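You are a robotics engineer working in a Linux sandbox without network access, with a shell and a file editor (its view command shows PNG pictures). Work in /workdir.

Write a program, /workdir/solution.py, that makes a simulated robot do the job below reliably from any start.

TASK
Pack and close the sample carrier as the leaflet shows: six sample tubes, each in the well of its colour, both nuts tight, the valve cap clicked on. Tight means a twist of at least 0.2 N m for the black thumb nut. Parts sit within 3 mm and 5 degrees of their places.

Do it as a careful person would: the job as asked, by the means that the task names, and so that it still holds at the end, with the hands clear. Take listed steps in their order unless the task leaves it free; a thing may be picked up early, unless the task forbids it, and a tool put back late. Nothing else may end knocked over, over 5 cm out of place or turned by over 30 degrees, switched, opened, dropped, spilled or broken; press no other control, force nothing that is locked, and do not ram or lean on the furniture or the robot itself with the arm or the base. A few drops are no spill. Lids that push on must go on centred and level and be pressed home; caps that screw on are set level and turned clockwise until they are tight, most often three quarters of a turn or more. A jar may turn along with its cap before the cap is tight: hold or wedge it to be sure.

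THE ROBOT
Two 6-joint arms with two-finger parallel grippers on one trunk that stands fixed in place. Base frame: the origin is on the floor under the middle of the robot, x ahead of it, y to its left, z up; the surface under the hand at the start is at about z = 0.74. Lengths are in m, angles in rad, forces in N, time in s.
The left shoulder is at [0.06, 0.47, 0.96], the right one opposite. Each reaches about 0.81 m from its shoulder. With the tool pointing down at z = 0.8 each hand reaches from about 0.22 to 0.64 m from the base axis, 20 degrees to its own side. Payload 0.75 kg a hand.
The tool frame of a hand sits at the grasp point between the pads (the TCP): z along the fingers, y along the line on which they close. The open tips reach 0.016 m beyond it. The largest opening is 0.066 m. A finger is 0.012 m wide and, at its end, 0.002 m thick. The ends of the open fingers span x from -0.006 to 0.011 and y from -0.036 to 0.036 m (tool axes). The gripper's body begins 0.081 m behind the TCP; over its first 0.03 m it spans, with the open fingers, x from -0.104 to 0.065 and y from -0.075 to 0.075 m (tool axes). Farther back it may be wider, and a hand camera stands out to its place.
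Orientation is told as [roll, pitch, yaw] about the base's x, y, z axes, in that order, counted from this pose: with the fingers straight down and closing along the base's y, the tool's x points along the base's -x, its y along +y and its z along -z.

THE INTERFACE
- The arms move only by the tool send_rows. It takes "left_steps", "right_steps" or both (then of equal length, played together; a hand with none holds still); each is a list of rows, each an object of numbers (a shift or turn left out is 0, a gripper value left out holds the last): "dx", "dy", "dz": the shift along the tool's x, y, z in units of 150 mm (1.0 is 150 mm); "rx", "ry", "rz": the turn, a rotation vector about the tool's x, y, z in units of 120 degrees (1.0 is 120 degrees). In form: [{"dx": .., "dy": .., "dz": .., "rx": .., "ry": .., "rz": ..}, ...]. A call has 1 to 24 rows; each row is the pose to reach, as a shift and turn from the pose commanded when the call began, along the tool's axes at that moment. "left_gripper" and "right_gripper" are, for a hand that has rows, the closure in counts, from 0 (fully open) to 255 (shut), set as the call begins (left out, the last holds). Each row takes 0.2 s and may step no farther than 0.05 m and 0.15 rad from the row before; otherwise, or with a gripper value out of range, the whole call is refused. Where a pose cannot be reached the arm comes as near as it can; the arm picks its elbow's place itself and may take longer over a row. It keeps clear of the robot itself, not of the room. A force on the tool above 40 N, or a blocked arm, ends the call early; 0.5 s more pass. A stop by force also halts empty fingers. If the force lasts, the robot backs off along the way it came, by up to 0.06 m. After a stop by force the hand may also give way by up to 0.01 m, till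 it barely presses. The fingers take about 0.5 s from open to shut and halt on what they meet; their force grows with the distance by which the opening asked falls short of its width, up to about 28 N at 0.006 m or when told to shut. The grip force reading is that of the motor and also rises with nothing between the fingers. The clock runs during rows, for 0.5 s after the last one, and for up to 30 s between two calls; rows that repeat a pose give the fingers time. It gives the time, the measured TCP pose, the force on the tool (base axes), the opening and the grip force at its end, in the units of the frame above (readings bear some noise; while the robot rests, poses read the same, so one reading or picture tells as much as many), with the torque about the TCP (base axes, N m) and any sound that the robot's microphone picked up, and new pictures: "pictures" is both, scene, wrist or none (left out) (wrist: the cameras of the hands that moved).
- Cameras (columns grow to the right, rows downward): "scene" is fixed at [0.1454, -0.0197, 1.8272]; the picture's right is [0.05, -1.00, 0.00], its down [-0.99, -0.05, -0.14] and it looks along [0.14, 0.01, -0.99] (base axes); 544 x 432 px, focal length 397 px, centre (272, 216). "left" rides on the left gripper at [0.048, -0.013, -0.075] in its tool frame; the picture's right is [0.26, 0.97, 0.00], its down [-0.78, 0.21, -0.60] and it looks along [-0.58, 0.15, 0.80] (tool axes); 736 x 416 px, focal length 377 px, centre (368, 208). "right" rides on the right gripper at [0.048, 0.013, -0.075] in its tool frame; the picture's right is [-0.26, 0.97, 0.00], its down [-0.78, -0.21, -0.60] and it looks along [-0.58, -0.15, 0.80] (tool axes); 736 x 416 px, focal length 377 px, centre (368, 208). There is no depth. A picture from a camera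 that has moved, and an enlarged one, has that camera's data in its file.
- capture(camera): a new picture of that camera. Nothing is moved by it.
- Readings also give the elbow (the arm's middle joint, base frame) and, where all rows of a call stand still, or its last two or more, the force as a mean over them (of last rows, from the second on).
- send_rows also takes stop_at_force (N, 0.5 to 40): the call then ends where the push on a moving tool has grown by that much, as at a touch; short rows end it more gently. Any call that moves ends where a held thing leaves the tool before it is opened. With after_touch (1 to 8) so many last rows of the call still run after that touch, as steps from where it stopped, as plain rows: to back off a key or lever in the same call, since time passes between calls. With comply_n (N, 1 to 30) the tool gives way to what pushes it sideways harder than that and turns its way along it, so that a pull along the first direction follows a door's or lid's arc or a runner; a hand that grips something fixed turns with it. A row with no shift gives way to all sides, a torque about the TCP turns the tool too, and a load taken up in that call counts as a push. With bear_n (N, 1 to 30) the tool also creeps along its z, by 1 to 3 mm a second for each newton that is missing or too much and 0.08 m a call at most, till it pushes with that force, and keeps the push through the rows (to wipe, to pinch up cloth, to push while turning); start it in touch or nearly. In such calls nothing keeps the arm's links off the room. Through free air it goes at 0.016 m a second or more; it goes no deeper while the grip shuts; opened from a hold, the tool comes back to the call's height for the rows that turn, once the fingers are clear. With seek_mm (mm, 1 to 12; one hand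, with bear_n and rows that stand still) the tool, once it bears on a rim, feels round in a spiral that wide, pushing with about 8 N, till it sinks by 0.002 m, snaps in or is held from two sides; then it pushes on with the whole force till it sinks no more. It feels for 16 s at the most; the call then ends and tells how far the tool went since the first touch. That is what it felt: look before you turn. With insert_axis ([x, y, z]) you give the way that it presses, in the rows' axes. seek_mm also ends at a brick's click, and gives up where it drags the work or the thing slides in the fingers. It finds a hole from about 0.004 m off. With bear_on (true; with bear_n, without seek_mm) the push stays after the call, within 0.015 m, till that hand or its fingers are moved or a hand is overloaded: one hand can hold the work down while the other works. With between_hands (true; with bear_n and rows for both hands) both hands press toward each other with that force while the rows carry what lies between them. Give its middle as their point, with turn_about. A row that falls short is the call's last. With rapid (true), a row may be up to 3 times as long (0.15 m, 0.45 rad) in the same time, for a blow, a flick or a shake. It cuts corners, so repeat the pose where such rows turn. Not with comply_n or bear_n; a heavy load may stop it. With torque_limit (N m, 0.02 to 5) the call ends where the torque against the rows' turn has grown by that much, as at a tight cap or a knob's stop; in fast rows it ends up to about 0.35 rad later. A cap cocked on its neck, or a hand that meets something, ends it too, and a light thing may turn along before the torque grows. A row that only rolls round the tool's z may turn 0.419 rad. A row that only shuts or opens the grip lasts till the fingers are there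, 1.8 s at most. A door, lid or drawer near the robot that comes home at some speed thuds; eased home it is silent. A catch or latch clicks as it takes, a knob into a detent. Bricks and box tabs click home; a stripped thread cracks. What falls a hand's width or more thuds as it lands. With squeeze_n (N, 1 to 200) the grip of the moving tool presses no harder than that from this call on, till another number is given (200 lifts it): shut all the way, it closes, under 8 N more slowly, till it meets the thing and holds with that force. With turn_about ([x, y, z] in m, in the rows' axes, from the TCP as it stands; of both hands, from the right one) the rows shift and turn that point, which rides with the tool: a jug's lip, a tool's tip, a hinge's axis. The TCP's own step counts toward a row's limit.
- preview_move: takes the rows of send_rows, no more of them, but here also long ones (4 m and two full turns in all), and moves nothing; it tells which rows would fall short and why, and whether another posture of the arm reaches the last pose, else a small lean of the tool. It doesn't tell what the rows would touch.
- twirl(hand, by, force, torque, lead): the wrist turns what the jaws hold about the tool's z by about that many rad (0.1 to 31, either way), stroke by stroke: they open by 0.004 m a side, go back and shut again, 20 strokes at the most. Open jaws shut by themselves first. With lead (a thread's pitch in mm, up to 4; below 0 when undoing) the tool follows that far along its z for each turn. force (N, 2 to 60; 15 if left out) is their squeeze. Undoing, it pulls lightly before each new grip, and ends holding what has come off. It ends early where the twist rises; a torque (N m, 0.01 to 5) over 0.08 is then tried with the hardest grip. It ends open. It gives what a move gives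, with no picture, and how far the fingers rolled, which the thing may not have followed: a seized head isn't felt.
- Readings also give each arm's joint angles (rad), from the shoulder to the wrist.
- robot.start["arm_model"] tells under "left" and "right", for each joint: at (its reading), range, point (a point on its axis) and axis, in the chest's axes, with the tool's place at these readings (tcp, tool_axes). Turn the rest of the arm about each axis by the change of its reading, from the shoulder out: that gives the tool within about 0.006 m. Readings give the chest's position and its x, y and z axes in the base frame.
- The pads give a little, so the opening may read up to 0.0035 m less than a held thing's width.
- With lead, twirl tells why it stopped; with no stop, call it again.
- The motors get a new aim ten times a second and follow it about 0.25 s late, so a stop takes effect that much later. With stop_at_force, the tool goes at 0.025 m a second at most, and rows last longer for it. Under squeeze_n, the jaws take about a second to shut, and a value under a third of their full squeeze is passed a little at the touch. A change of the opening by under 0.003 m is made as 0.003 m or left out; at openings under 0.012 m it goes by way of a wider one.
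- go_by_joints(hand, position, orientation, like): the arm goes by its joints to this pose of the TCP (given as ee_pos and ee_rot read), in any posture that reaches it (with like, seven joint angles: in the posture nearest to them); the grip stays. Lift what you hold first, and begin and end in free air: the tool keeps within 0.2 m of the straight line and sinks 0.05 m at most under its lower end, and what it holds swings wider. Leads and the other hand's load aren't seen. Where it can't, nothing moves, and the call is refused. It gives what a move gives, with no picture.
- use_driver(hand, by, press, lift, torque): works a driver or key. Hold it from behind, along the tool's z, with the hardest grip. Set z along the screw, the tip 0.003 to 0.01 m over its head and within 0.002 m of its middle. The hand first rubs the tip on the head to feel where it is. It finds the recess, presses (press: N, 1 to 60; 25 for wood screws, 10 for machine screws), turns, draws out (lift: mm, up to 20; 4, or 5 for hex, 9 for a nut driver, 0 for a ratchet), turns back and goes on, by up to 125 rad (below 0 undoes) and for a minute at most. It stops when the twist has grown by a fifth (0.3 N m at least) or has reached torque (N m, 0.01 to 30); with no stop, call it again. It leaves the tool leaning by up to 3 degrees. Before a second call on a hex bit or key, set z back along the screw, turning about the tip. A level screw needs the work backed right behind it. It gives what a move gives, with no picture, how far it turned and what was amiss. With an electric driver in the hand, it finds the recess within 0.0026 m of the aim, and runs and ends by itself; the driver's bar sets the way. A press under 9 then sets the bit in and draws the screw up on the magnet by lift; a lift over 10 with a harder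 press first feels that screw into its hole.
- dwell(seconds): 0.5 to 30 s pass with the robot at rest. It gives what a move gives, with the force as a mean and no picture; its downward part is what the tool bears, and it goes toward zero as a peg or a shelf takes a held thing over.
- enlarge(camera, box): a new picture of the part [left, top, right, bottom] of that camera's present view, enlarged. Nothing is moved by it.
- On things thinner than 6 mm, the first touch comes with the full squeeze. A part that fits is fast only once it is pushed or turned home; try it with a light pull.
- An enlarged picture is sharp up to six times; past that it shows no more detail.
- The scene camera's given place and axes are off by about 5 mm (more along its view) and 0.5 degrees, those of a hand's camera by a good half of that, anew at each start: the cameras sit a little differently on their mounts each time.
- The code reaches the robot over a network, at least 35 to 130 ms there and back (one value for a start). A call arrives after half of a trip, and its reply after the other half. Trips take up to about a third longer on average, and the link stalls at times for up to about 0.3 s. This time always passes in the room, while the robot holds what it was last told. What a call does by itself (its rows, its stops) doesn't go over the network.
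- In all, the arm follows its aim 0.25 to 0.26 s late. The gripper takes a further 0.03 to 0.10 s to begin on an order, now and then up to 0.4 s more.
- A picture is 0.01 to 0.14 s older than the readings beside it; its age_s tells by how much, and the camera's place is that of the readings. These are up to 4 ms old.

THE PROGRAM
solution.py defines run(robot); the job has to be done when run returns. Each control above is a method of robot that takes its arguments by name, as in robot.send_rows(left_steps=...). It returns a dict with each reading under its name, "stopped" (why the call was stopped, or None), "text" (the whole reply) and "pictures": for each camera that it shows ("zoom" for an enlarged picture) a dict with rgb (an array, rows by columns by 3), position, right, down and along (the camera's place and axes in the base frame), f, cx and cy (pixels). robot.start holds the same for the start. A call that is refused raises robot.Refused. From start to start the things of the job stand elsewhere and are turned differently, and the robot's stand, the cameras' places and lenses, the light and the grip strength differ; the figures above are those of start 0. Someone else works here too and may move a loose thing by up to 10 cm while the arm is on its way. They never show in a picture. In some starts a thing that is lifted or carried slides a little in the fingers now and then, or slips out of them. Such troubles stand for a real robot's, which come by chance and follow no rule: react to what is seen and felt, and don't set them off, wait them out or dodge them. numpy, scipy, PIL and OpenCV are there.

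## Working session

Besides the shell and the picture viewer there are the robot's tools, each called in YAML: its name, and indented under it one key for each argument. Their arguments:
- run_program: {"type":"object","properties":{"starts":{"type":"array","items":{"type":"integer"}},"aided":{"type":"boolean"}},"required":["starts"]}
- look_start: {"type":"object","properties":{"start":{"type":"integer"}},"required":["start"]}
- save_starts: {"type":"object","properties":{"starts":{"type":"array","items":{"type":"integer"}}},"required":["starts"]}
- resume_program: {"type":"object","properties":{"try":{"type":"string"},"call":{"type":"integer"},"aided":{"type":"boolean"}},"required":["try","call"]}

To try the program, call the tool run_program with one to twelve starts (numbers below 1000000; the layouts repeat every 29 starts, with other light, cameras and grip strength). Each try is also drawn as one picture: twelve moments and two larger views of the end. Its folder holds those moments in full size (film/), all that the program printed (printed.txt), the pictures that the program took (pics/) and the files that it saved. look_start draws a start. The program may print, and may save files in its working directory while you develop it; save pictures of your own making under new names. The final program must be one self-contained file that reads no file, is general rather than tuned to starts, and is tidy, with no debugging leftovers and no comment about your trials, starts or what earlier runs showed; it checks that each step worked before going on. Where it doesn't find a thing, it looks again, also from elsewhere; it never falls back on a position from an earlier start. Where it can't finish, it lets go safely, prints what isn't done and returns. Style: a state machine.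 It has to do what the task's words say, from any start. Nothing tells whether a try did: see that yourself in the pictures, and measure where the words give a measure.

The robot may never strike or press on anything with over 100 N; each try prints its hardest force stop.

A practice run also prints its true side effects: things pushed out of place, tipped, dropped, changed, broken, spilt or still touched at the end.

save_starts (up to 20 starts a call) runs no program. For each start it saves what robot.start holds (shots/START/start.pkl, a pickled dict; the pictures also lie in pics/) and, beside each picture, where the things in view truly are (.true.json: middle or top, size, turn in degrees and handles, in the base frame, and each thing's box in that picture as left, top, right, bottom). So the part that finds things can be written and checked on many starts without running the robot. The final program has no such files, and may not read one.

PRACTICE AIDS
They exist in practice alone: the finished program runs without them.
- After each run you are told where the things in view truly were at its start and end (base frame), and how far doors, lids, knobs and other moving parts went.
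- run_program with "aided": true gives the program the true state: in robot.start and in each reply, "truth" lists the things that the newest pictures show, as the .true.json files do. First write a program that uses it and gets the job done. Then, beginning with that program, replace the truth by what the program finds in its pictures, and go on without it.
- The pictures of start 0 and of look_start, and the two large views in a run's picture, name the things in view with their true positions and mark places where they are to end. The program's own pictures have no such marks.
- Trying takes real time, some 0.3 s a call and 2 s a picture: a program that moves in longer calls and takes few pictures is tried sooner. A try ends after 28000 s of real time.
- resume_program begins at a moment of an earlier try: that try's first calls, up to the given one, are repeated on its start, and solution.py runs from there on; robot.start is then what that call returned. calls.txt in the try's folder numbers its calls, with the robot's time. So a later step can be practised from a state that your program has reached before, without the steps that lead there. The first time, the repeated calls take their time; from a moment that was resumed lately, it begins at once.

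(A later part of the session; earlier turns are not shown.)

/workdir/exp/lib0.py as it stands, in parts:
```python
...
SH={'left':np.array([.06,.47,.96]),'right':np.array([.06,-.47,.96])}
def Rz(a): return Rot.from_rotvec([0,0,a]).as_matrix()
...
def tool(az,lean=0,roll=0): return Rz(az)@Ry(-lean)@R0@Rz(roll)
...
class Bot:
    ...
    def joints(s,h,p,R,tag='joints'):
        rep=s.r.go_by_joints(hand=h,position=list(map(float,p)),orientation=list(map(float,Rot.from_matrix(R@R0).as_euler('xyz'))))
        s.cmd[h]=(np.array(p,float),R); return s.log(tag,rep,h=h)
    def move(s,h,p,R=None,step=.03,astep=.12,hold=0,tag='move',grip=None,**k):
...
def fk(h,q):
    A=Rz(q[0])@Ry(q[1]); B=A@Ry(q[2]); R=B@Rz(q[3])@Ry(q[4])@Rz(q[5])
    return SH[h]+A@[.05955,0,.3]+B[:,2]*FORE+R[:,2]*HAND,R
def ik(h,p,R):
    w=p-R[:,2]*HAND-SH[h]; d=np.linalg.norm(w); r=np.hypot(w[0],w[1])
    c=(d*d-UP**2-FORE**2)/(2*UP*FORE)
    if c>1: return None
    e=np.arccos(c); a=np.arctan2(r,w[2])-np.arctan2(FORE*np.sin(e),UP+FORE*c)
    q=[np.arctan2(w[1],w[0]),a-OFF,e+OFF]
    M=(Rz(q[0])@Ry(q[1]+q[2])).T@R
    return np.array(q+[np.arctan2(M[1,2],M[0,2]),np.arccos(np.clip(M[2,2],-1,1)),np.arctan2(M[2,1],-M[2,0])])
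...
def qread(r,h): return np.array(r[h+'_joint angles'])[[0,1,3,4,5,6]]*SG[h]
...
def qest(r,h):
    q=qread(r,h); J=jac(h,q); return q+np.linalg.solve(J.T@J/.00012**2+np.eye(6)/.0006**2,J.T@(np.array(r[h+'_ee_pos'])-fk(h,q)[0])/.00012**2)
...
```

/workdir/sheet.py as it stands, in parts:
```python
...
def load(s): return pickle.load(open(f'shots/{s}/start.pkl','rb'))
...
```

View /workdir/v/a.png

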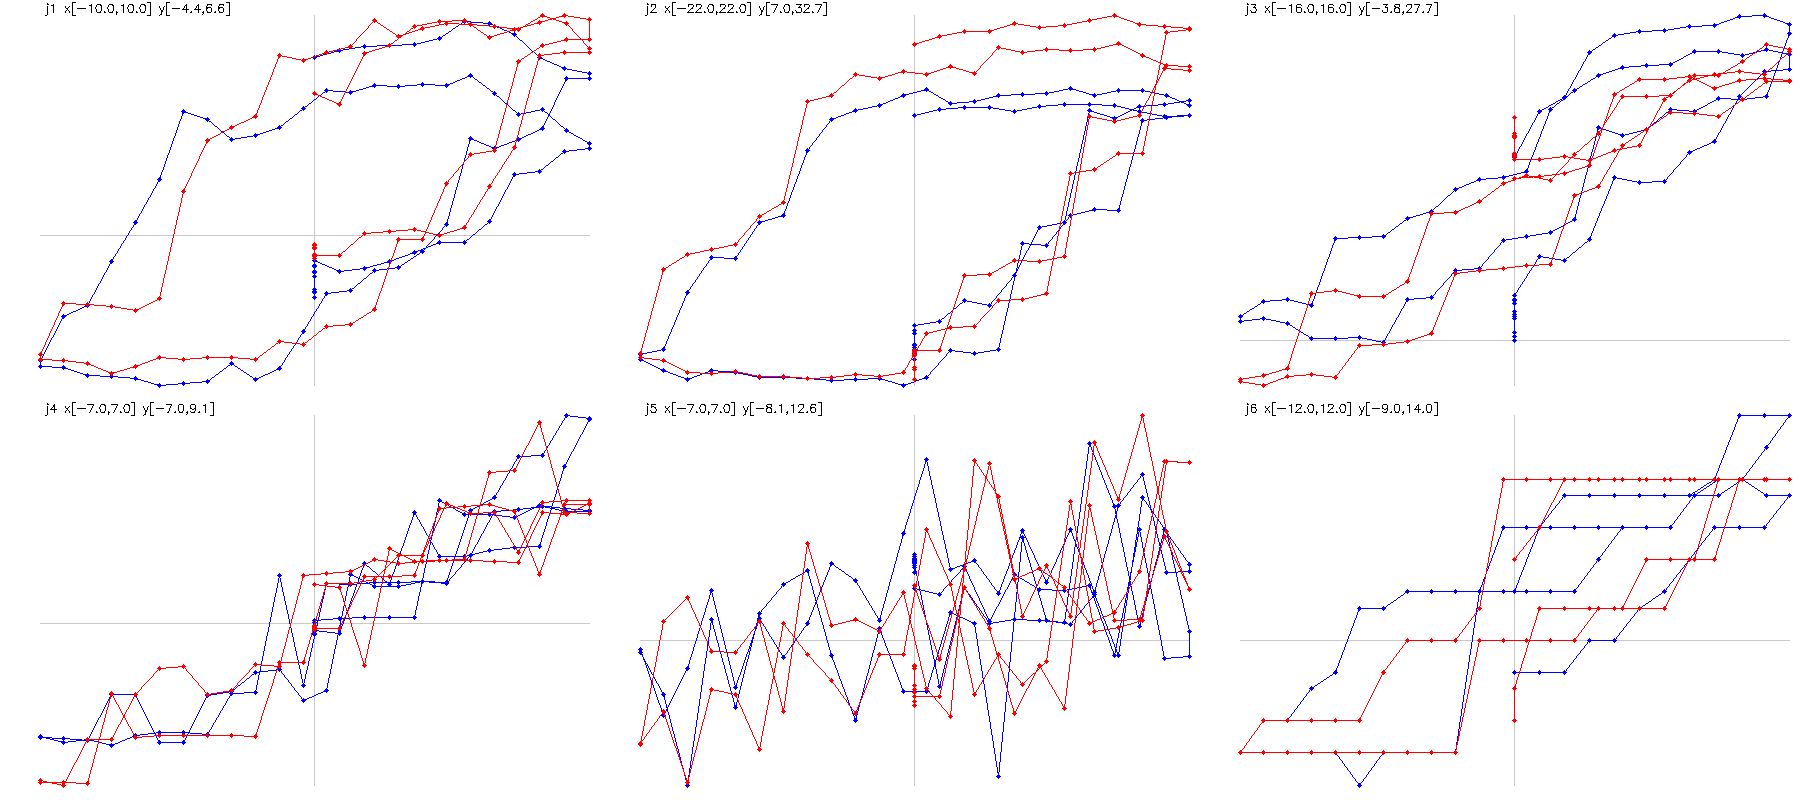

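```bash
cd /workdir; cat > exp/e6.py <<'E'
def run(robot):
    b=Bot(robot); rec=[]; h='left'
    az=-.6; p=SH[h]*[1,1,0]+[.5*np.cos(az),.5*np.sin(az),.95]; R=tool(az)
    b.joints('right',SH['right']+[.3,0,0],tool(0))
    def send(rows,tag,**k):
        r=robot.send_rows(left_steps=rows,**k); p0,Ra=b.cmd[h]; e=rows[-1]
        b.cmd[h]=(p0+Ra@np.array([e.get(x,0) for x in('dx','dy','dz')])*.15,Ra@Rot.from_rotvec(np.array([e.get(x,0) for x in('rx','ry','rz')])*np.radians(120)).as_matrix())
        rec.append((tag,[ik(h,*b.cmd[h])],{k:v for k,v in r.items() if k not in('pictures','truth')}))
        if r['stopped']: print(r['stopped'])
    m=1/150
    for tag,rows,k in [('z.2',[dict(dz=.2*m)]*2,{}),('z2',[dict(dz=2*m)]*2,{}),('z2x1',[dict(dz=2*m)],{}),('z2x6',[dict(dz=2*m)]*6,{}),('z2ramp',[dict(dz=i*.5*m) for i in (1,2,3,4)],{}),
        ('z2stop',[dict(dz=2*m)]*2,dict(stop_at_force=30)),('z2comply',[dict(dz=2*m)]*2,dict(comply_n=30)),('z2rapid',[dict(dz=2*m)]*2,dict(rapid=True)),('x1',[dict(dx=m)]*2,{}),('y1',[dict(dy=m)]*2,{}),('rz',[dict(rz=.002)]*2,{}),('z.02',[dict(dz=.02*m)]*2,{}),('z6',[dict(dz=6*m)]*2,{})]:
        b.joints(h,p+[0,0,.03],R); b.move(h,p)
        for i in range(14): send(rows,tag,**k)
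    pickle.dump(rec,open('rec.pkl','wb'))
E
cat exp/lib0.py exp/e6.py > solution.py
```

```text
(no output)
```

run_program:
  starts: [0]
  aided: true

```text
start 0: the program ran to its end; ended at 213 s after 209 calls; force stops 0; side effects: none; picture: runs/010_start0/film.png
truly, at the start (base frame, m): carrier base middle [0.45, 0.095, 0.759], turned -89.0 degrees; gasket ring middle [0.308, 0.365, 0.753], turned -83.0 degrees; desiccant cartridge middle [0.57, -0.062, 0.782], turned 62.0 degrees; keeper disc middle [0.29, -0.192, 0.75], turned 50.0 degrees; carrier bell middle [0.505, 0.36, 0.801], turned -104.0 degrees; red sample tube middle [0.64, -0.261, 0.771], turned 172.0 degrees; yellow sample tube middle [0.452, -0.057, 0.771], turned -57.0 degrees; green sample tube middle [0.588, -0.016, 0.771], turned 6.0 degrees; blue sample tube middle [0.323, -0.033, 0.771], turned 40.0 degrees; white sample tube middle [0.589, -0.176, 0.771], turned -116.0 degrees; orange sample tube middle [0.337, 0.066, 0.771], turned -87.0 degrees; black thumb nut middle [0.268, 0.039, 0.747], turned 22.0 degrees; black thumb nut middle [0.569, 0.103, 0.747], turned 38.0 degrees; valve cap middle [0.306, 0.132, 0.748], turned 32.0 degrees; purple sample tube middle [0.459, -0.231, 0.775], turned -61.0 degrees; sample holder middle [0.485, -0.165, 0.749], turned -90.0 degrees
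truly, at the end (base frame, m): carrier base middle [0.45, 0.095, 0.759], turned -89.0 degrees; gasket ring middle [0.308, 0.365, 0.753], turned -83.0 degrees; desiccant cartridge middle [0.57, -0.062, 0.782], turned 62.0 degrees; keeper disc middle [0.29, -0.192, 0.75], turned 50.0 degrees; carrier bell middle [0.505, 0.36, 0.801], turned -104.0 degrees; red sample tube middle [0.64, -0.261, 0.771], turned 172.0 degrees; yellow sample tube middle [0.452, -0.057, 0.771], turned -57.0 degrees; green sample tube middle [0.588, -0.016, 0.771], turned 6.0 degrees; blue sample tube middle [0.323, -0.033, 0.771], turned 40.0 degrees; white sample tube middle [0.589, -0.176, 0.771], turned -116.0 degrees; orange sample tube middle [0.337, 0.066, 0.771], turned -87.0 degrees; black thumb nut middle [0.268, 0.039, 0.747], turned 22.0 degrees; black thumb nut middle [0.569, 0.103, 0.747], turned 38.0 degrees; valve cap middle [0.306, 0.132, 0.748], turned 32.0 degrees; gasket rest middle [0.308, 0.365, 0.745], turned -83.0 degrees; purple sample tube middle [0.459, -0.231, 0.775], turned -61.0 degrees
```

```bash
cd /workdir/exp; cat > a11.py <<'E'
from lib0 import *
np.set_printoptions(precision=1,suppress=True,linewidth=200)
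h='left'
rec=pickle.load(open(f'/workdir/runs/010_start0/rec.pkl','rb'))
for k in range(0,len(rec),14):
    Q=np.array([qest(r[2],h)-r[1][0] for r in rec[k:k+14]])*1000; P=np.array([np.array(r[2]['left_ee_pos'])-fk(h,r[1][0])[0] for r in rec[k:k+14]])*1000@Rz(-.6)
    print(rec[k][0],'j5',Q[:,4],'dstd',np.diff(Q,axis=0).std(0),np.diff(P,axis=0).std(0),round(rec[k+1][2]['time_s']-rec[k][2]['time_s'],1))
    if rec[k][0] in('z2','z6','x1','y1'): print(Q.T[:4],P.T,sep='\n')
print(rec[20][2]['text'])
E
python3 a11.py
```

```text
z.2 j5 [3.2 4.4 4.5 5.4 2.1 2.9 3.4 3.5 4.1 2.3 2.8 3.3 3.4 4. ] dstd [0.1 1.2 0.8 0.2 1.2 0.5] [0.2 0.1 0.6] 0.9
z2 j5 [4.8 2.2 2.8 4.4 3.  3.4 2.4 3.2 4.9 1.9 2.5 5.2 5.5 4. ] dstd [0.3 1.3 2.5 0.1 1.6 0. ] [0.3 0.2 0.6] 0.9
[[-2.2 -2.  -2.1 -2.3 -1.9 -2.2 -2.1 -2.2 -2.1 -2.3 -1.9 -1.9 -2.2 -1.6]
 [12.6 11.7 11.5  9.7  8.7  8.3  8.7  8.4  9.2  8.1  6.5  9.9 10.8  9.6]
 [-1.2  1.4  0.6 -1.7  0.4  0.8  2.2  0.7 -1.8  2.4  3.7 -0.6 -2.9  0.9]
 [ 2.9  3.   3.   2.9  3.   2.9  3.   2.9  3.   2.9  3.   3.1  2.9  3.2]]
[[-0.8 -1.  -0.9 -0.8 -0.9 -1.  -1.2 -1.  -0.7 -1.3 -1.6 -1.2 -0.8 -1.5]
 [-0.5 -0.4 -0.4 -0.6 -0.4 -0.6 -0.5 -0.6 -0.5 -0.6 -0.4 -0.3 -0.5 -0.1]
 [-6.  -6.3 -5.9 -4.3 -4.4 -4.4 -5.  -4.4 -4.1 -4.8 -4.4 -4.8 -4.6 -5. ]]
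z2x1 j5 [4.8 6.4 2.3 3.6 4.5 4.1 5.7 4.1 5.4 3.5 3.  5.4 3.9 6. ] dstd [0.3 1.1 2.9 0.1 1.8 0. ] [0.4 0.2 0.8] 0.7
z2x6 j5 [3.  5.9 5.3 6.1 3.  3.4 5.3 4.4 1.7 3.8 2.5 3.2 4.2 2.1] dstd [0.2 0.5 3.  0.2 1.8 0.3] [0.5 0.1 0.8] 1.7
z2ramp j5 [5.4 3.7 7.5 5.6 2.2 4.3 5.4 4.4 3.4 1.7 4.4 5.2 3.5 4.1] dstd [0.2 0.6 2.7 0.1 2.  0. ] [0.3 0.1 0.7] 1.3
z2stop j5 [3.  5.4 2.6 4.1 4.3 5.  7.  4.4 3.5 3.7 6.6 5.3 3.9 5.4] dstd [0.3 1.  3.4 0.1 1.8 0. ] [0.6 0.2 0.8] 0.9
z2comply j5 [3.8 1.3 2.8 1.9 2.9 1.7 5.1 0.6 4.9 2.3 2.8 3.3 3.8 2.4] dstd [0.3 0.9 3.2 0.1 2.3 0. ] [0.4 0.2 1.1] 0.9
z2rapid j5 [6.7 3.4 6.  5.5 4.7 4.8 3.6 6.6 5.3 5.6 4.2 3.7 5.7 5.7] dstd [0.3 0.5 1.7 0.1 1.7 0. ] [0.3 0.2 0.5] 1.0
x1 j5 [1.9 3.8 5.2 6.2 5.6 5.4 3.  3.8 3.5 5.1 5.4 3.4 5.2 4.4] dstd [0.2 2.3 2.5 0.1 1.4 0. ] [0.4 0.1 0.7] 0.9
[[-0.2  0.  -0.1 -0.2 -0.3 -0.3 -0.4 -0.5  0.1 -0.3 -0.2 -0.1 -0.1  0.2]
 [26.9 30.3 34.  37.5 36.  37.5 35.2 37.1 36.8 35.5 37.  34.2 35.9 34.1]
 [ 1.7 -0.8 -3.4 -3.7 -2.2 -3.6  0.6 -2.2 -1.7 -2.5 -4.5  0.3 -2.5 -0.9]
 [-0.1  0.  -0.1 -0.1 -0.1 -0.1 -0.2 -0.2  0.  -0.1 -0.1 -0.  -0.   0.1]]
[[ -1.3  -1.   -0.9  -1.   -1.4  -0.9  -1.4  -1.   -1.1  -1.   -0.5  -1.4  -1.   -1.3]
 [ -0.1   0.   -0.1  -0.1  -0.2  -0.2  -0.3  -0.3   0.1  -0.2  -0.1  -0.   -0.1   0.1]
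 [-13.8 -14.9 -15.9 -17.5 -17.1 -17.4 -17.5 -17.6 -17.5 -16.7 -16.7 -16.7 -16.7 -16.2]]
y1 j5 [2.7 2.7 2.7 3.  2.6 2.9 2.  2.8 2.3 2.1 2.4 2.5 2.7 2.4] dstd [1.1 0.5 0.4 0.3 0.4 1.4] [0.2 0.6 0.2] 1.0
[[-2.4 -4.5 -6.1 -7.8 -6.4 -7.8 -6.2 -6.6 -6.5 -6.8 -6.9 -6.6 -5.9 -5.8]
 [ 9.3  9.5  9.8  9.8 11.5 11.6 11.5 11.  11.1 11.5 12.  12.  11.7 12.2]
 [ 0.7  1.   1.1  1.7  1.7  2.2  3.3  4.1  3.8  4.   3.6  4.1  4.5  4.8]
 [-0.2 -0.2 -0.1  0.1  0.2 -0.3 -0.1 -0.2 -0.2 -0.3  0.1  0.2 -0.4  0.1]]
[[-0.8 -0.8 -0.9 -1.1 -1.  -1.2 -1.1 -1.6 -1.4 -1.4 -1.4 -1.6 -1.7 -1.7]
 [-1.3 -2.3 -3.1 -3.9 -3.1 -4.  -3.2 -3.4 -3.4 -3.5 -3.4 -3.2 -3.1 -2.9]
 [-4.8 -5.  -5.2 -5.4 -6.3 -6.5 -6.8 -6.7 -6.7 -7.  -7.  -7.2 -7.1 -7.5]]
rz j5 [3.9 3.3 3.3 6.1 6.1 4.  3.9 4.  0.3 0.4 0.5 0.6 0.5 1.1] dstd [0.3 0.3 0.9 2.  1.4 4.9] [0.2 0.5 0.2] 1.0
z.02 j5 [0.9 1.  1.3 1.4 1.  1.2 1.2 1.4 1.5 1.6 1.4 1.5 1.4 1.5] dstd [0.1 0.2 0.3 0.  0.2 0. ] [0.1 0.1 0.1] 1.0
z6 j5 [3.  3.4 0.3 2.9 2.2 2.1 1.  4.5 3.  3.7 2.3 4.  1.6 2.1] dstd [0.3 1.4 2.8 0.1 1.8 0. ] [0.5 0.2 0.5] 1.0
[[ 1.4  1.7  2.1  1.6  1.6  1.7  1.6  1.7  1.4  1.4  1.2  1.4  1.5  1.3]
 [11.1 10.   7.3  9.7  8.9  6.7  6.4  7.6  8.6  8.9  6.7  7.7  7.3  6.7]
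 [-0.4 -2.5  3.8 -0.2 -1.2  2.9  2.  -1.8 -0.8 -0.1  1.5 -0.1  2.5  2.7]
 [-1.8 -1.7 -1.6 -1.8 -1.8 -1.7 -1.8 -1.7 -1.9 -1.8 -1.9 -1.8 -1.8 -1.9]]
[[-0.7 -0.2 -1.3 -0.8 -0.4 -1.5 -1.  -0.8 -0.9 -1.4 -1.5 -1.4 -1.7 -1.9]
 [ 0.4  0.6  0.9  0.5  0.5  0.6  0.5  0.6  0.4  0.4  0.2  0.4  0.4  0.3]
 [-5.4 -4.3 -4.8 -4.8 -4.1 -4.2 -3.8 -3.3 -4.1 -4.4 -3.8 -3.8 -4.3 -4. ]]
time_s: 25.9
left_ee_pos: [0.4714, 0.188, 0.931]
left_ee_rot: [0.003, 0.012, -0.599]
left_wrist_force: [1.1, -1.5, 3.0]
left_ft_torque: [0.03, 0.08, 0.06]
left_finger_gap: 0.0661
left_gripper_force: 0.1
left_joint angles: [0.602, 0.545, 0.0, 1.21, -0.003, 1.4, 0.003]
left_elbow: [0.2301, 0.3529, 1.186]
right_ee_pos: [0.3575, -0.4695, 0.9537]
right_ee_rot: [0.0, 0.019, 0.003]
right_wrist_force: [2.0, 0.3, -0.7]
right_ft_torque: [-0.04, 0.07, -0.06]
right_finger_gap: 0.0661
right_gripper_force: 0.1
right_joint angles: [0.002, -0.12, 0.0, 2.072, 0.0, 1.21, -0.002]
right_elbow: [0.0831, -0.4699, 1.2651]
left joints allow a turn about the tool's z of: [2.967, -2.967]
chest position: [-0.0001, -0.0002, 0.9601]
chest axes: [[1.0, 0.0, 0.0], [0.0, 1.0, 0.0], [0.0, 0.0, 1.0]]
```

```bash
cd /workdir/exp; cat > a11.py <<'E'
from lib0 import *
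np.set_printoptions(precision=1,suppress=True,linewidth=200)
h='left'
rec=pickle.load(open(f'/workdir/runs/010_start0/rec.pkl','rb'))
def J6(q):
    p,R=fk(h,q); return np.array([np.r_[(fk(h,q+e*1e-6)[0]-p)/1e-6,Rot.from_matrix(fk(h,q+e*1e-6)[1]@R.T).as_rotvec()/1e-6] for e in np.eye(6)])
for k in range(0,len(rec),14):
  if rec[k][0] in('rz','z.2','z2'):
    print(rec[k][0])
    for t,Q,r in rec[k:k+14]:
        q=qest(r,h); tau=J6(q)@np.r_[r['left_wrist_force'],r['left_ft_torque']]
        print((Q[0]-rec[k][1][0])*1000,qread(r,h)*1000,(q-Q[0])*1000,np.round(tau*100),r['left_ee_pos'])
E
python3 a11.py
```

```text
z.2
[0. 0. 0. 0. 0. 0.] [-602.  536. 1176.    2. 1442.   -5.] [-2.   7.7  0.5  2.   3.2 -5. ] [  53. -112. -107.   18.  -31.   -2.] [0.4717, 0.1876, 0.9458]
[ 0.   0.1  0.5  0.  -0.6  0. ] [-602.  536. 1176.    2. 1442.   -5.] [-1.9  7.6  0.7  2.   4.4 -5. ] [ -1. -91. -89.  -6. -23.  -1.] [0.4714, 0.1879, 0.9456]
[ 0.   0.2  1.   0.  -1.2  0. ] [-602.  539. 1176.    2. 1442.   -5.] [-1.8 11.8  0.4  2.1  4.5 -5. ] [ 23. -31.  43.   2.  56.  -7.] [0.4715, 0.1879, 0.9433]
[ 0.   0.3  1.5  0.  -1.8 -0. ] [-602.  541. 1176.    2. 1442.   -5.] [-1.8 12.4 -0.6  2.1  5.4 -5. ] [ 20. -36.  50.   0.  64.  -7.] [0.4715, 0.1879, 0.9432]
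[ 0.   0.4  2.   0.  -2.4  0. ] [-602.  541. 1178.    2. 1438.   -5.] [-1.7 11.7  0.7  2.1  2.1 -5. ] [  37. -114. -120.   12.  -38.   -2.] [0.4718, 0.1878, 0.943]
[ 0.   0.5  2.5  0.  -3.  -0. ] [-602.  541. 1178.    2. 1438.   -5.] [-1.8 12.1  0.7  2.1  2.9 -5. ] [  49.  -64. -100.   14.  -49.   -3.] [0.4716, 0.1878, 0.9426]
[ 0.   0.6  3.   0.  -3.6  0. ] [-602.  541. 1178.    3. 1438.   -3.] [-2.1 12.3  0.3  2.9  3.4 -3. ] [  5. -66. -76.  -2. -24.  -4.] [0.4716, 0.1878, 0.9424]
[ 0.   0.7  3.5  0.  -4.2  0. ] [-602.  541. 1180.    3. 1438.   -3.] [-2.2 11.9  1.   2.9  3.5 -3. ] [-32. -89. -88. -16. -27.  -4.] [0.4715, 0.1878, 0.9422]
[ 0.   0.8  4.   0.  -4.8  0. ] [-602.  541. 1180.    3. 1438.   -3.] [-2.1 11.9  0.6  3.   4.1 -3. ] [-11. -71. -69.  -6. -18.  -1.] [0.4715, 0.1879, 0.9421]
[ 0.   1.   4.5  0.  -5.4  0. ] [-602.  541. 1182.    3. 1435.   -3.] [-2.  11.6  2.8  3.   2.3 -3. ] [  -5. -109. -130.   -8.  -52.   -4.] [0.4713, 0.1881, 0.9414]
[ 0.   1.1  4.9  0.  -6.  -0. ] [-602.  541. 1182.    3. 1435.   -3.] [-2.  11.8  2.4  3.   2.8 -3. ] [  24. -109. -124.    0.  -47.   -6.] [0.4713, 0.1881, 0.9412]
[ 0.   1.2  5.4  0.  -6.6  0. ] [-602.  541. 1183.    3. 1435.   -3.] [-2.  11.7  2.7  3.   3.3 -3. ] [  19. -110. -129.   -2.  -51.   -6.] [0.4712, 0.1882, 0.941]
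[ 0.   1.3  5.9  0.  -7.2  0. ] [-602.  541. 1183.    3. 1435.   -3.] [-2.2 12.3  2.1  2.9  3.4 -3. ] [ -5. -62. -85.  -6. -36.  -5.] [0.4713, 0.188, 0.9406]
[ 0.   1.4  6.4  0.  -7.8  0. ] [-602.  541. 1183.    3. 1435.   -3.] [-2.2 12.3  1.6  2.9  4.  -3. ] [-17. -25.  38. -16.  45.  -5.] [0.4713, 0.188, 0.9405]
z2
[0. 0. 0. 0. 0. 0.] [-602.  541. 1178.    3. 1438.   -3.] [-2.2 12.6 -1.2  2.9  4.8 -3. ] [ -4. -68. -29. -10.  14.  -7.] [0.4717, 0.1877, 0.942]
[ 0.   1.1  4.9  0.  -6.  -0. ] [-602.  541. 1185.    3. 1429.   -3.] [-2.  11.7  1.4  3.   2.2 -3. ] [  24. -122. -123.    8.  -35.   -3.] [0.4716, 0.1879, 0.9397]
[  0.    2.2   9.7   0.  -11.9  -0. ] [-602.  543. 1190.    3. 1424.   -3.] [-2.1 11.5  0.6  3.   2.8 -3. ] [  -8.  -96. -109.    0.  -38.   -0.] [0.4717, 0.1878, 0.9381]
[  0.    3.4  14.4   0.  -17.9  -0. ] [-602.  543. 1192.    3. 1419.   -3.] [-2.3  9.7 -1.7  2.9  4.4 -3. ] [  15. -137. -100.    7.  -13.   -2.] [0.4717, 0.1876, 0.9377]
[  0.    4.7  19.1   0.  -23.8  -0. ] [-602.  543. 1199.    3. 1412.   -3.] [-1.9  8.7  0.4  3.   3.  -3. ] [ -2. -78. -67.  -6. -12.  -4.] [0.4717, 0.1879, 0.9356]
[  0.    5.9  23.7   0.  -29.7  -0. ] [-602.  543. 1204.    3. 1407.   -3.] [-2.2  8.3  0.8  2.9  3.4 -3. ] [ 34. -71. -73.   7. -21.  -8.] [0.4715, 0.1878, 0.9336]
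[  0.    7.2  28.3   0.  -35.5  -0. ] [-602.  545. 1210.    3. 1400.   -3.] [-2.1  8.7  2.2  3.   2.4 -3. ] [ -25. -146. -124.  -15.  -26.   -6.] [0.4714, 0.188, 0.931]
[  0.    8.6  32.8   0.  -41.4  -0. ] [-602.  546. 1213.    3. 1395.   -3.] [-2.2  8.4  0.7  2.9  3.2 -3. ] [ -21. -134. -107.  -15.  -20.   -2.] [0.4715, 0.1878, 0.9296]
[  0.   10.   37.2   0.  -47.2  -0. ] [-602.  548. 1215.    3. 1391.   -3.] [-2.1  9.2 -1.8  3.   4.9 -3. ] [   5. -126. -107.   -1.  -22.   -1.] [0.4718, 0.1877, 0.9279]
[  0.   11.4  41.5   0.  -53.   -0. ] [-602.  548. 1223.    3. 1382.   -3.] [-2.3  8.1  2.4  2.9  1.9 -3. ] [  24. -138. -115.    6.  -20.   -4.] [0.4713, 0.1879, 0.9252]
[  0.   12.9  45.8   0.  -58.7  -0. ] [-602.  548. 1229.    3. 1377.   -3.] [-1.9  6.5  3.7  3.   2.5 -3. ] [  19. -110. -109.    4.  -33.   -5.] [0.4711, 0.1883, 0.9236]
[  0.   14.4  50.1   0.  -64.5  -0. ] [-602.  553. 1229.    3. 1374.   -3.] [-1.9  9.9 -0.6  3.1  5.2 -3. ] [-24. -99. -40. -13.  21.  -3.] [0.4715, 0.1881, 0.9212]
[  0.   15.9  54.3   0.  -70.2  -0. ] [-602.  555. 1230.    3. 1368.   -3.] [-2.2 10.8 -2.9  2.9  5.5 -3. ] [   7. -101.  -87.   -1.  -17.   -5.] [0.4717, 0.1877, 0.9194]
[  0.   17.5  58.4   0.  -75.9   0. ] [-602.  557. 1239.    3. 1361.   -3.] [-1.6  9.6  0.9  3.2  4.  -3. ] [  10. -141. -109.    2.  -15.   -4.] [0.4714, 0.1884, 0.917]
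rz
[0. 0. 0. 0. 0. 0.] [-597.  541. 1175.   -0. 1443.    3.] [ 3.7 12.5  0.1  0.3  3.9 -1.2] [  -3. -124. -115.    5.  -30.   -2.] [0.473, 0.1898, 0.9438]
[0.  0.  0.  0.  0.  4.2] [-597.  541. 1175.   -0. 1442.    3.] [ 3.6 12.5  0.6  0.2  3.3 -5.4] [  -4. -130. -138.    0.  -45.   -5.] [0.4729, 0.1898, 0.9436]
[ 0.   0.  -0.   0.   0.   8.4] [-597.  541. 1175.   -0. 1442.    3.] [ 3.5 12.8  0.8  0.2  3.3 -9.6] [  8. -97. -96.   3. -26.  -4.] [0.4728, 0.1898, 0.9434]
[ 0.   0.  -0.   0.   0.  12.6] [-597.  541. 1175.   -0. 1445.   14.] [ 3.  13.   0.7 -0.   6.1 -2.8] [ -4. -56.  21.   2.  44.  -5.] [0.4722, 0.1898, 0.9433]
[ 0.   0.  -0.   0.   0.  16.8] [-597.  541. 1175.   -0. 1445.   14.] [ 3.  13.2  0.7 -0.   6.1 -6.9] [ -5. -50.  51.  -3.  65.  -8.] [0.4722, 0.1898, 0.9432]
[ 0.   0.  -0.   0.   0.  20.9] [-597.  541. 1176.    2. 1443.   23.] [ 2.9 13.   1.5  1.9  4.  -2.1] [ 15. -91. -72.  -2. -12.  -9.] [0.4726, 0.1899, 0.9431]
[ 0.   0.  -0.   0.   0.  25.1] [-597.  541. 1176.    2. 1443.   23.] [ 2.9 13.3  1.6  1.9  3.9 -6.3] [ 52. -39. -32.  11.  -3. -10.] [0.4726, 0.1899, 0.9429]
[ 0.  -0.  -0.   0.   0.  29.3] [-597.  541. 1176.    2. 1443.   23.] [  2.8  13.3   1.7   1.9   4.  -10.5] [  1. -57. -48. -10.  -9.  -8.] [0.4725, 0.1899, 0.9428]
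[ 0.  -0.  -0.   0.   0.  33.5] [-597.  541. 1180.    3. 1440.   31.] [ 3.1 13.3  4.9  3.   0.3 -6.7] [  85. -123. -151.   28.  -61.   -8.] [0.4728, 0.1902, 0.9419]
[ 0.  -0.  -0.   0.   0.  37.7] [-597.  541. 1180.    3. 1440.   31.] [  3.   13.5   5.1   3.    0.4 -10.9] [ -2. -14. -32. -13. -21.  -7.] [0.4727, 0.1902, 0.9417]
[ 0.  -0.  -0.   0.   0.  41.9] [-597.  543. 1180.   -3. 1440.   44.] [ 2.5 14.4  4.6 -3.2  0.5 -2.1] [ 66. -64.  -7.  25.  22.  -6.] [0.4719, 0.1889, 0.9415]
[ 0.  -0.  -0.   0.   0.  46.1] [-597.  543. 1180.   -2. 1440.   44.] [ 2.9 14.5  4.7 -2.1  0.6 -6.3] [-58. -38.  -6. -28.  18.  -5.] [0.4721, 0.1893, 0.9414]
[ 0.  -0.  -0.   0.   0.  50.3] [-597.  543. 1180.   -0. 1440.   45.] [ 2.3 14.6  4.8 -0.3  0.5 -9.5] [ 33. -87. -29.   8.  17.  -2.] [0.4721, 0.1893, 0.9413]
[ 0.  -0.  -0.   0.   0.  54.5] [-597.  543. 1180.    2. 1440.   54.] [ 2.1 14.1  5.1  1.6  1.1 -4.6] [ 16. -30.  22.  -4.  28.  -6.] [0.472, 0.1897, 0.9415]
```

```bash
cd /workdir; cat exp/a6.py; cat exp/e2.py; python3 - <<'E'
import json,numpy as np
T=json.load(open('truth.json')); SH={'L':np.array([.06,.47]),'R':np.array([.06,-.47])}
for s in range(29):
    b=[t for t in T[str(s)] if t['name']=='carrier base'][0]; c=np.array(b['centre'][:2]); a=np.radians(b['yaw']); o=f"{s:2d} base {c} yaw {b['yaw']:5.0f} L {np.linalg.norm(c-SH['L']):.3f} |"
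    for sg in(1,-1):
        u=sg*np.array([np.cos(a),np.sin(a)]); p=c+.095*u
        for h in SH:
            d=SH[h]-p; o+=f" {h} {np.linalg.norm(d):.3f} {np.degrees(np.arccos(d@u/np.linalg.norm(d))):4.0f}"
        o+=' |'
    e=[t for t in T[str(s)] if t['name']=='carrier bell'][0]
    print(o,'bell',e['centre'][:2],e['yaw'],round(np.linalg.norm(np.array(e['centre'][:2])-SH['L']),3))
E
```

```text
from a3 import *
np.set_printoptions(precision=2,suppress=True,linewidth=220)
def rv(w):
    a=np.linalg.norm(w,axis=-1)[...,None,None]+1e-12; K=np.cross(np.eye(3),w[...,None,:]); return np.eye(3)+np.sin(a)/a*K+(1-np.cos(a))/a**2*K@K
AX=np.array([[0,0,1],[0,1,0],[0,1,0],[0,0,1],[0,1,0],[0,0,1.]]); LK=np.array([[0,0,0],[0,0,0],[.05955,0,.3],[0,0,.2],[0,0,.1],[0,0,.1047]])
def gfk(h,Q,E):
    R=np.tile(np.eye(3),(len(Q),1,1)); p=np.tile(SH[h],(len(Q),1))
    for j in range(6):
        p=p+R@(LK[j]+E[j,3:]); R=R@rv(E[j,:3])@rv(AX[j]*Q[:,j:j+1])
    return p+R[:,:,2]*.095,R
for s in D:
  for h in ['left','right']:
    O=[o for o in D[s] if o['cam']==h and o['n']>150]
    for o in O:
        p,R=pose(o['at'],h); o['q']=ik(h,p,R); o['g']=grav(o['q']); o['mp']=R.T@(o['vp']-p); o['mR']=R.T@o['vR']
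    mp=np.mean([o['mp'] for o in O],0); mR=Rot.from_matrix([o['mR'] for o in O]).mean().as_matrix()
    Q=np.array([o['q'] for o in O]);T=np.array([o['t'] for o in O]);RR_=np.array([o['R'] for o in O]);G=np.array([o['g'] for o in O])
    def fit(idx):
        def res(x,full=False):
            E=np.zeros(36+30); E[idx]=x[16:]; X=E[36:].reshape(5,6)
            q=Q+x[:6]+X[0]*G+X[1]*Q+X[2]*np.sin(Q)+X[3]*np.cos(Q)+X[4]*np.tanh(G/.02)
            p,R=gfk(h,q,E[:36].reshape(6,6))
            Rc=R@mR@rv(x[6:9]); Bp=p+R@(mp+x[9:12])+np.einsum('nij,nj->ni',Rc,T)
            r=np.c_[(Bp-O[0]['B']-x[12:15])*1000,np.degrees(Rot.from_matrix(Rc@RR_@Rz(O[0]['yaw']+x[15]).T).as_rotvec())*4]
            if full: return r
            return np.r_[r.ravel(),x[:6]/.05*.2,x[6:9]/.006*.2,x[9:12]/.003*.2,x[12:15]/.005*.2,x[15]/.005*.2,x[16:]/.03*.2]
        x=least_squares(res,np.zeros(16+len(idx)),x_scale=.01).x
        return res(x,True).std(),x
    nm=[f'j{j+1}{a}' for j in range(6) for a in 'rx ry rz tx ty tz'.split()]+[f'{a}{j+1}' for a in['g','lin','sin','cos','sg'] for j in range(6)]
    b0=fit([])[0]; r=sorted([(round(f[0],3),nm[i],round(f[1][-1]*1000,1)) for i in range(66) for f in [fit([i])]])
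    print(s,h,round(b0,3),' '.join(f'{a}:{b}={c}' for a,b,c in r[:5]))
def camview(b,h):
    p,R=pose(b.last,h); s=b.r.start; p0,Ra=pose(s,h); c=s['pictures'][h]; M=R@Ra.T
    return dict(position=p+M@(c['position']-p0),right=M@c['right'],down=M@c['down'],along=M@c['along'],f=c['f'],cx=c['cx'],cy=c['cy'])
def run(robot):
    b=Bot(robot); rng=np.random.default_rng(1)
    t=truth(robot,'carrier base')[0]; B=np.array(t['centre'][:2]+[.775])
    park={h:SH[h]+[.2,0,.05] for h in SH}
    for h in SH: b.joints(h,park[h],tool(0))
    sc=robot.start['pictures']['scene']
    for n,w in [('carrier base',.15),('carrier bell',.14),('keeper disc',.07),('gasket ring',.09)]:
        c=np.array(truth(robot,n)[0]['centre']); u=proj(sc,c); s=max(46,w*sc['f']/np.linalg.norm(c-sc['position']))
        b.zoom('scene',[u[0]-s,u[1]-s*.8,u[0]+s,u[1]+s*.8],tag=n)
    for h,N in [('left',26),('right',14)]:
        k=0
        while k<N:
            # camera somewhere, base in the clear upper middle of the picture
            R=tool(radial(h,B)+rng.uniform(-1.5,1.5)*(1 if h=='left' else .6),rng.uniform(-.4,.6))@Ry(0)@Rx(rng.uniform(-.25,.25))
            d=rng.uniform(.16,.4); ray=np.array([-.048,0.013*(1 if h=='left' else -1),.11]); ray/=np.linalg.norm(ray)
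            p=B-R@(CAM[h][0]+ray*d)
            if p[2]<.86 or not ok(h,p,R) or (R@CAM[h][1])[2]>-.4: continue
            if p[0]>.55 or p[0]<.15: continue
            try: b.joints(h,p,R)
            except robot.Refused as e: print(e); continue
            v=camview(b,h); u=proj(v,B); s=min(367,377*(.075/d+.13))
            x0=np.clip(u[0]-s,0,736-2*s); y0=np.clip(u[1]-s*.565,0,416-2*s*.565)
            b.zoom(h,[x0,y0,x0+2*s,y0+2*s*.565],tag='view'); k+=1
            print(h,np.round(ik(h,p,R),3),np.round(qread(b.last,h)-ik(h,p,R),3),np.round(ik(h,*pose(b.last,h))-qread(b.last,h),4))
        b.joints(h,park[h],tool(0))
    b.save()
 0 base [0.45  0.095] yaw   -89 L 0.541 | L 0.612  141 R 0.612   41 | L 0.479   53 R 0.766  149 | bell [0.505, 0.36] -104.0 0.458
 1 base [0.45 0.09] yaw   -90 L 0.545 | L 0.615  141 R 0.607   40 | L 0.483   54 R 0.762  149 | bell [0.499, 0.374] -108.0 0.449
 2 base [0.438 0.201] yaw   -96 L 0.464 | L 0.517  129 R 0.684   27 | L 0.425   72 R 0.858  159 | bell [0.509, 0.46] -96.0 0.449
 3 base [0.476 0.185] yaw  -105 L 0.504 | L 0.543  119 R 0.686   20 | L 0.481   81 R 0.867  164 | bell [0.534, 0.474] -81.0 0.474
 4 base [0.5  0.04] yaw   -90 L 0.615 | L 0.685  140 R 0.605   47 | L 0.553   53 R 0.748  144 | bell [0.567, 0.34] -85.0 0.523
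 5 base [0.605 0.187] yaw  -102 L 0.614 | L 0.646  114 R 0.771   31 | L 0.596   83 R 0.939  155 | bell [0.611, 0.513] -83.0 0.553
 6 base [0.407 0.098] yaw   159 L 0.509 | L 0.425   32 R 0.655   88 | L 0.596  158 R 0.689  108 | bell [0.444, 0.484] -94.0 0.384
 7 base [0.455 0.162] yaw   -91 L 0.501 | L 0.563  135 R 0.666   35 | L 0.450   63 R 0.828  152 | bell [0.502, 0.466] -72.0 0.442
 8 base [0.446 0.071] yaw   -88 L 0.555 | L 0.629  144 R 0.592   43 | L 0.489   50 R 0.742  147 | bell [0.494, 0.366] -104.0 0.446
 9 base [0.588 0.157] yaw   -89 L 0.614 | L 0.669  129 R 0.751   46 | L 0.570   67 R 0.893  143 | bell [0.654, 0.556] 47.0 0.6
10 base [0.461 0.262] yaw   -94 L 0.452 | L 0.497  124 R 0.749   28 | L 0.423   78 R 0.922  158 | bell [0.507, 0.594] -82.0 0.464
11 base [0.496 0.062] yaw   -89 L 0.597 | L 0.667  140 R 0.618   46 | L 0.535   53 R 0.763  144 | bell [0.634, 0.362] -16.0 0.584
12 base [0.509 0.16 ] yaw    98 L 0.546 | L 0.486   56 R 0.845  141 | L 0.614  139 R 0.708   49 | bell [0.525, 0.437] 92.0 0.466
13 base [0.45 0.14] yaw   -90 L 0.511 | L 0.577  137 R 0.646   37 | L 0.455   59 R 0.806  151 | bell [0.515, 0.487] -177.0 0.455
14 base [0.49  0.261] yaw   -75 L 0.478 | L 0.545  138 R 0.784   50 | L 0.422   59 R 0.917  139 | bell [0.595, 0.611] -147.0 0.553
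15 base [0.55 0.14] yaw   -90 L 0.591 | L 0.649  131 R 0.711   44 | L 0.543   64 R 0.859  145 | bell [0.589, 0.453] -88.0 0.529
16 base [0.45 0.14] yaw   -90 L 0.511 | L 0.577  137 R 0.646   37 | L 0.455   59 R 0.806  151 | bell [0.482, 0.432] -95.0 0.424
17 base [0.5  0.09] yaw   -90 L 0.581 | L 0.647  137 R 0.640   43 | L 0.524   57 R 0.789  146 | bell [0.542, 0.348] 87.0 0.497
18 base [0.415 0.128] yaw   -91 L 0.493 | L 0.562  140 R 0.615   34 | L 0.434   56 R 0.779  154 | bell [0.516, 0.4] -88.0 0.461
19 base [0.48  0.093] yaw   -96 L 0.564 | L 0.625  133 R 0.623   35 | L 0.514   63 R 0.786  153 | bell [0.552, 0.379] -104.0 0.5
20 base [0.568 0.112] yaw   179 L 0.621 | L 0.545   40 R 0.715   56 | L 0.702  150 R 0.837  135 | bell [0.605, 0.527] -103.0 0.548
21 base [0.476 0.27 ] yaw    87 L 0.462 | L 0.434   79 R 0.935  156 | L 0.506  123 R 0.765   30 | bell [0.54, 0.544] 1.0 0.486
22 base [0.502 0.234] yaw   -88 L 0.501 | L 0.555  129 R 0.754   38 | L 0.461   70 R 0.911  149 | bell [0.583, 0.528] 88.0 0.526
23 base [0.474 0.218] yaw   -93 L 0.485 | L 0.536  127 R 0.720   32 | L 0.447   72 R 0.888  155 | bell [0.61, 0.546] 168.0 0.555
24 base [0.45 0.09] yaw   -90 L 0.545 | L 0.615  141 R 0.607   40 | L 0.483   54 R 0.762  149 | bell [0.52, 0.408] 8.0 0.464
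25 base [0.44  0.063] yaw   -91 L 0.557 | L 0.629  142 R 0.579   40 | L 0.493   52 R 0.735  150 | bell [0.488, 0.346] -78.0 0.446
26 base [0.551 0.142] yaw   108 L 0.590 | L 0.519   45 R 0.840  129 | L 0.668  147 R 0.737   63 | bell [0.639, 0.494] -179.0 0.579
27 base [0.45 0.19] yaw   -90 L 0.480 | L 0.541  134 R 0.687   35 | L 0.432   65 R 0.850  153 | bell [0.492, 0.541] 81.0 0.438
28 base [0.471 0.173] yaw    88 L 0.507 | L 0.461   66 R 0.846  153 | L 0.566  132 R 0.683   35 | bell [0.576, 0.445] 175.0 0.517
```

```bash
cd /workdir; python3 - <<'E'
import pickle,numpy as np
for s in (0,1,5,9,20):
    d=pickle.load(open(f'shots/{s}/start.pkl','rb'))
    if s==0: print(d.keys()); print(d['arm_model']['left']); print({k:v for k,v in d['pictures']['left'].items() if k!='rgb'})
    m=d['arm_model']['left']; J=m['joints'] if 'joints' in m else m
    print(s,d['chest position'],[j['point'] for j in J][:2] if isinstance(J,list) else '',d['pictures']['left']['f'],d['pictures']['right']['f'],d['pictures']['scene']['f'],d['pictures']['scene']['rgb'].shape)
E
cat exp/a3.py | head -30
```

```text
dict_keys(['stopped', 'text', 'time_s', 'left_ee_pos', 'left_ee_rot', 'left_wrist_force', 'left_ft_torque', 'left_finger_gap', 'left_gripper_force', 'left_joint angles', 'left_elbow', 'right_ee_pos', 'right_ee_rot', 'right_wrist_force', 'right_ft_torque', 'right_finger_gap', 'right_gripper_force', 'right_joint angles', 'right_elbow', 'chest position', 'chest axes', 'pictures', 'arm_model'])
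{'at': [0.90583, 0.29688, 0.0, 1.25891, 0.00087, 1.61007, 0.90303], 'range': [[-3.05433, 3.05433], [-1.81514, 1.22173], [0.0, 0.0], [0.03491, 3.10669], [-3.05433, 3.05433], [-1.8326, 2.19911], [-3.05433, 3.05433]], 'point': [[0.06, 0.47, -0.048], [0.06, 0.47, 0.0], [0.06, 0.47, 0.0], [0.1493, 0.3561, 0.2694], [0.2727, 0.1987, 0.2724], [0.3344, 0.1201, 0.2739], [0.3327, 0.122, 0.1692]], 'axis': [[0.0, 0.0, -1.0], [0.7869, 0.617, 0.0], [0.0, 0.0, 0.0], [0.7869, 0.617, 0.0], [-0.617, 0.7868, -0.015], [0.7869, 0.617, -0.0009], [0.0157, -0.0186, 0.9997]], 'slides': [False, False, False, False, False, False, False], 'tcp': [0.3313, 0.1238, 0.0742], 'tool_axes': [[-0.9999, 0.0019, 0.0149], [0.0022, 0.9998, 0.0185], [-0.0149, 0.0186, -0.9997]]}
{'position': array([0.284 , 0.1099, 1.1089]), 'right': array([-0.254 ,  0.9669,  0.0221]), 'down': array([0.7854, 0.1928, 0.5883]), 'along': array([ 0.5646,  0.1668, -0.8084]), 'f': 377.1, 'cx': 368.0, 'cy': 208.0, 'age_s': 0.023}
0 [-0.0001, -0.0002, 0.9601]  377.1 377.1 397.3 (432, 544, 3)
1 [0.0001, 0.0, 0.9601]  377.1 377.1 495.4 (432, 544, 3)
5 [-0.0, -0.0001, 0.9601]  377.1 377.1 521.8 (432, 544, 3)
9 [-0.0, -0.0, 0.96]  377.1 377.1 536.2 (432, 544, 3)
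20 [-0.0002, 0.0001, 0.9601]  377.1 377.1 478.9 (432, 544, 3)
from vis0 import *
np.set_printoptions(precision=2,suppress=True,linewidth=200)
D=pickle.load(open('pnp.pkl','rb'))
def grav(q):
    A=Rz(q[0])@Ry(q[1]); B=A@Ry(q[2]); C=B@Rz(q[3]); R=C@Ry(q[4])@Rz(q[5])
    e=A@[.05955,0,.3]; w=e+B[:,2]*FORE
    pts=[(e*.7,.8,1),(e+B[:,2]*.14,.55,2),(w,.15,2),(w+R[:,2]*.09+R[:,0]*-.015,.75,5)]
    ax=[(np.zeros(3),[0,0,1]),(np.zeros(3),A[:,1]),(e,A[:,1]),(w,B[:,2]),(w,C[:,1]),(w,R[:,2])]
    return np.array([sum(np.cross(p-o,[0,0,-9.81*m])@a for p,m,l in pts if l>=j) for j,(o,a) in enumerate(ax)])
if __name__=='__main__':
  for s in D:
   for h in ['left','right']:
    O=[o for o in D[s] if o['cam']==h and o['n']>150]
    for o in O:
        p,R=pose(o['at'],h); o['q']=ik(h,p,R); o['g']=grav(o['q']); o['mp']=R.T@(o['vp']-p); o['mR']=R.T@o['vR']
        o['e']=o['q']-ik(h,*o['cmd'][h])
    G=np.array([o['g'] for o in O]);E=np.array([o['e'] for o in O])
    k=np.array([0,.0,0,0,0,0]); dirs=E*0
    for j in range(6):
        c=np.polyfit(G[:,j],E[:,j],1) if j in(1,2,4) else [0,0]; dirs[:,j]=-np.sign(E[:,j]-np.polyval(c,G[:,j]))
    mp=np.mean([o['mp'] for o in O],0); mR=Rot.from_matrix([o['mR'] for o in O]).mean().as_matrix()
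    if s==0: print(h,mp*1000,np.std([o['mp'] for o in O],0)*1000,mR.T.round(4).tolist(),G.mean(0),G.std(0))
    for mode in range(4):
        def res(x,full=False):
            r=[]
            for o,d in zip(O,dirs):
                q=o['q']+x[:6]+(mode>0)*x[6:12]*o['g']+(mode==2)*x[12:18]*d+(mode==3)*x[12:18]*np.tanh(o['g']/.03)
                p,R=fk(h,q); Rc=R@mR@Rot.from_rotvec(x[18:21]).as_matrix(); pc=p+R@(mp+x[21:24])
                Bp=pc+Rc@o['t']*(1+x[28]); BR=Rc@o['R']
                r.append(np.r_[(Bp-o['B']-x[24:27])*1000,np.degrees(Rot.from_matrix(BR@Rz(o['yaw']+x[27]).T).as_rotvec())*5])
```

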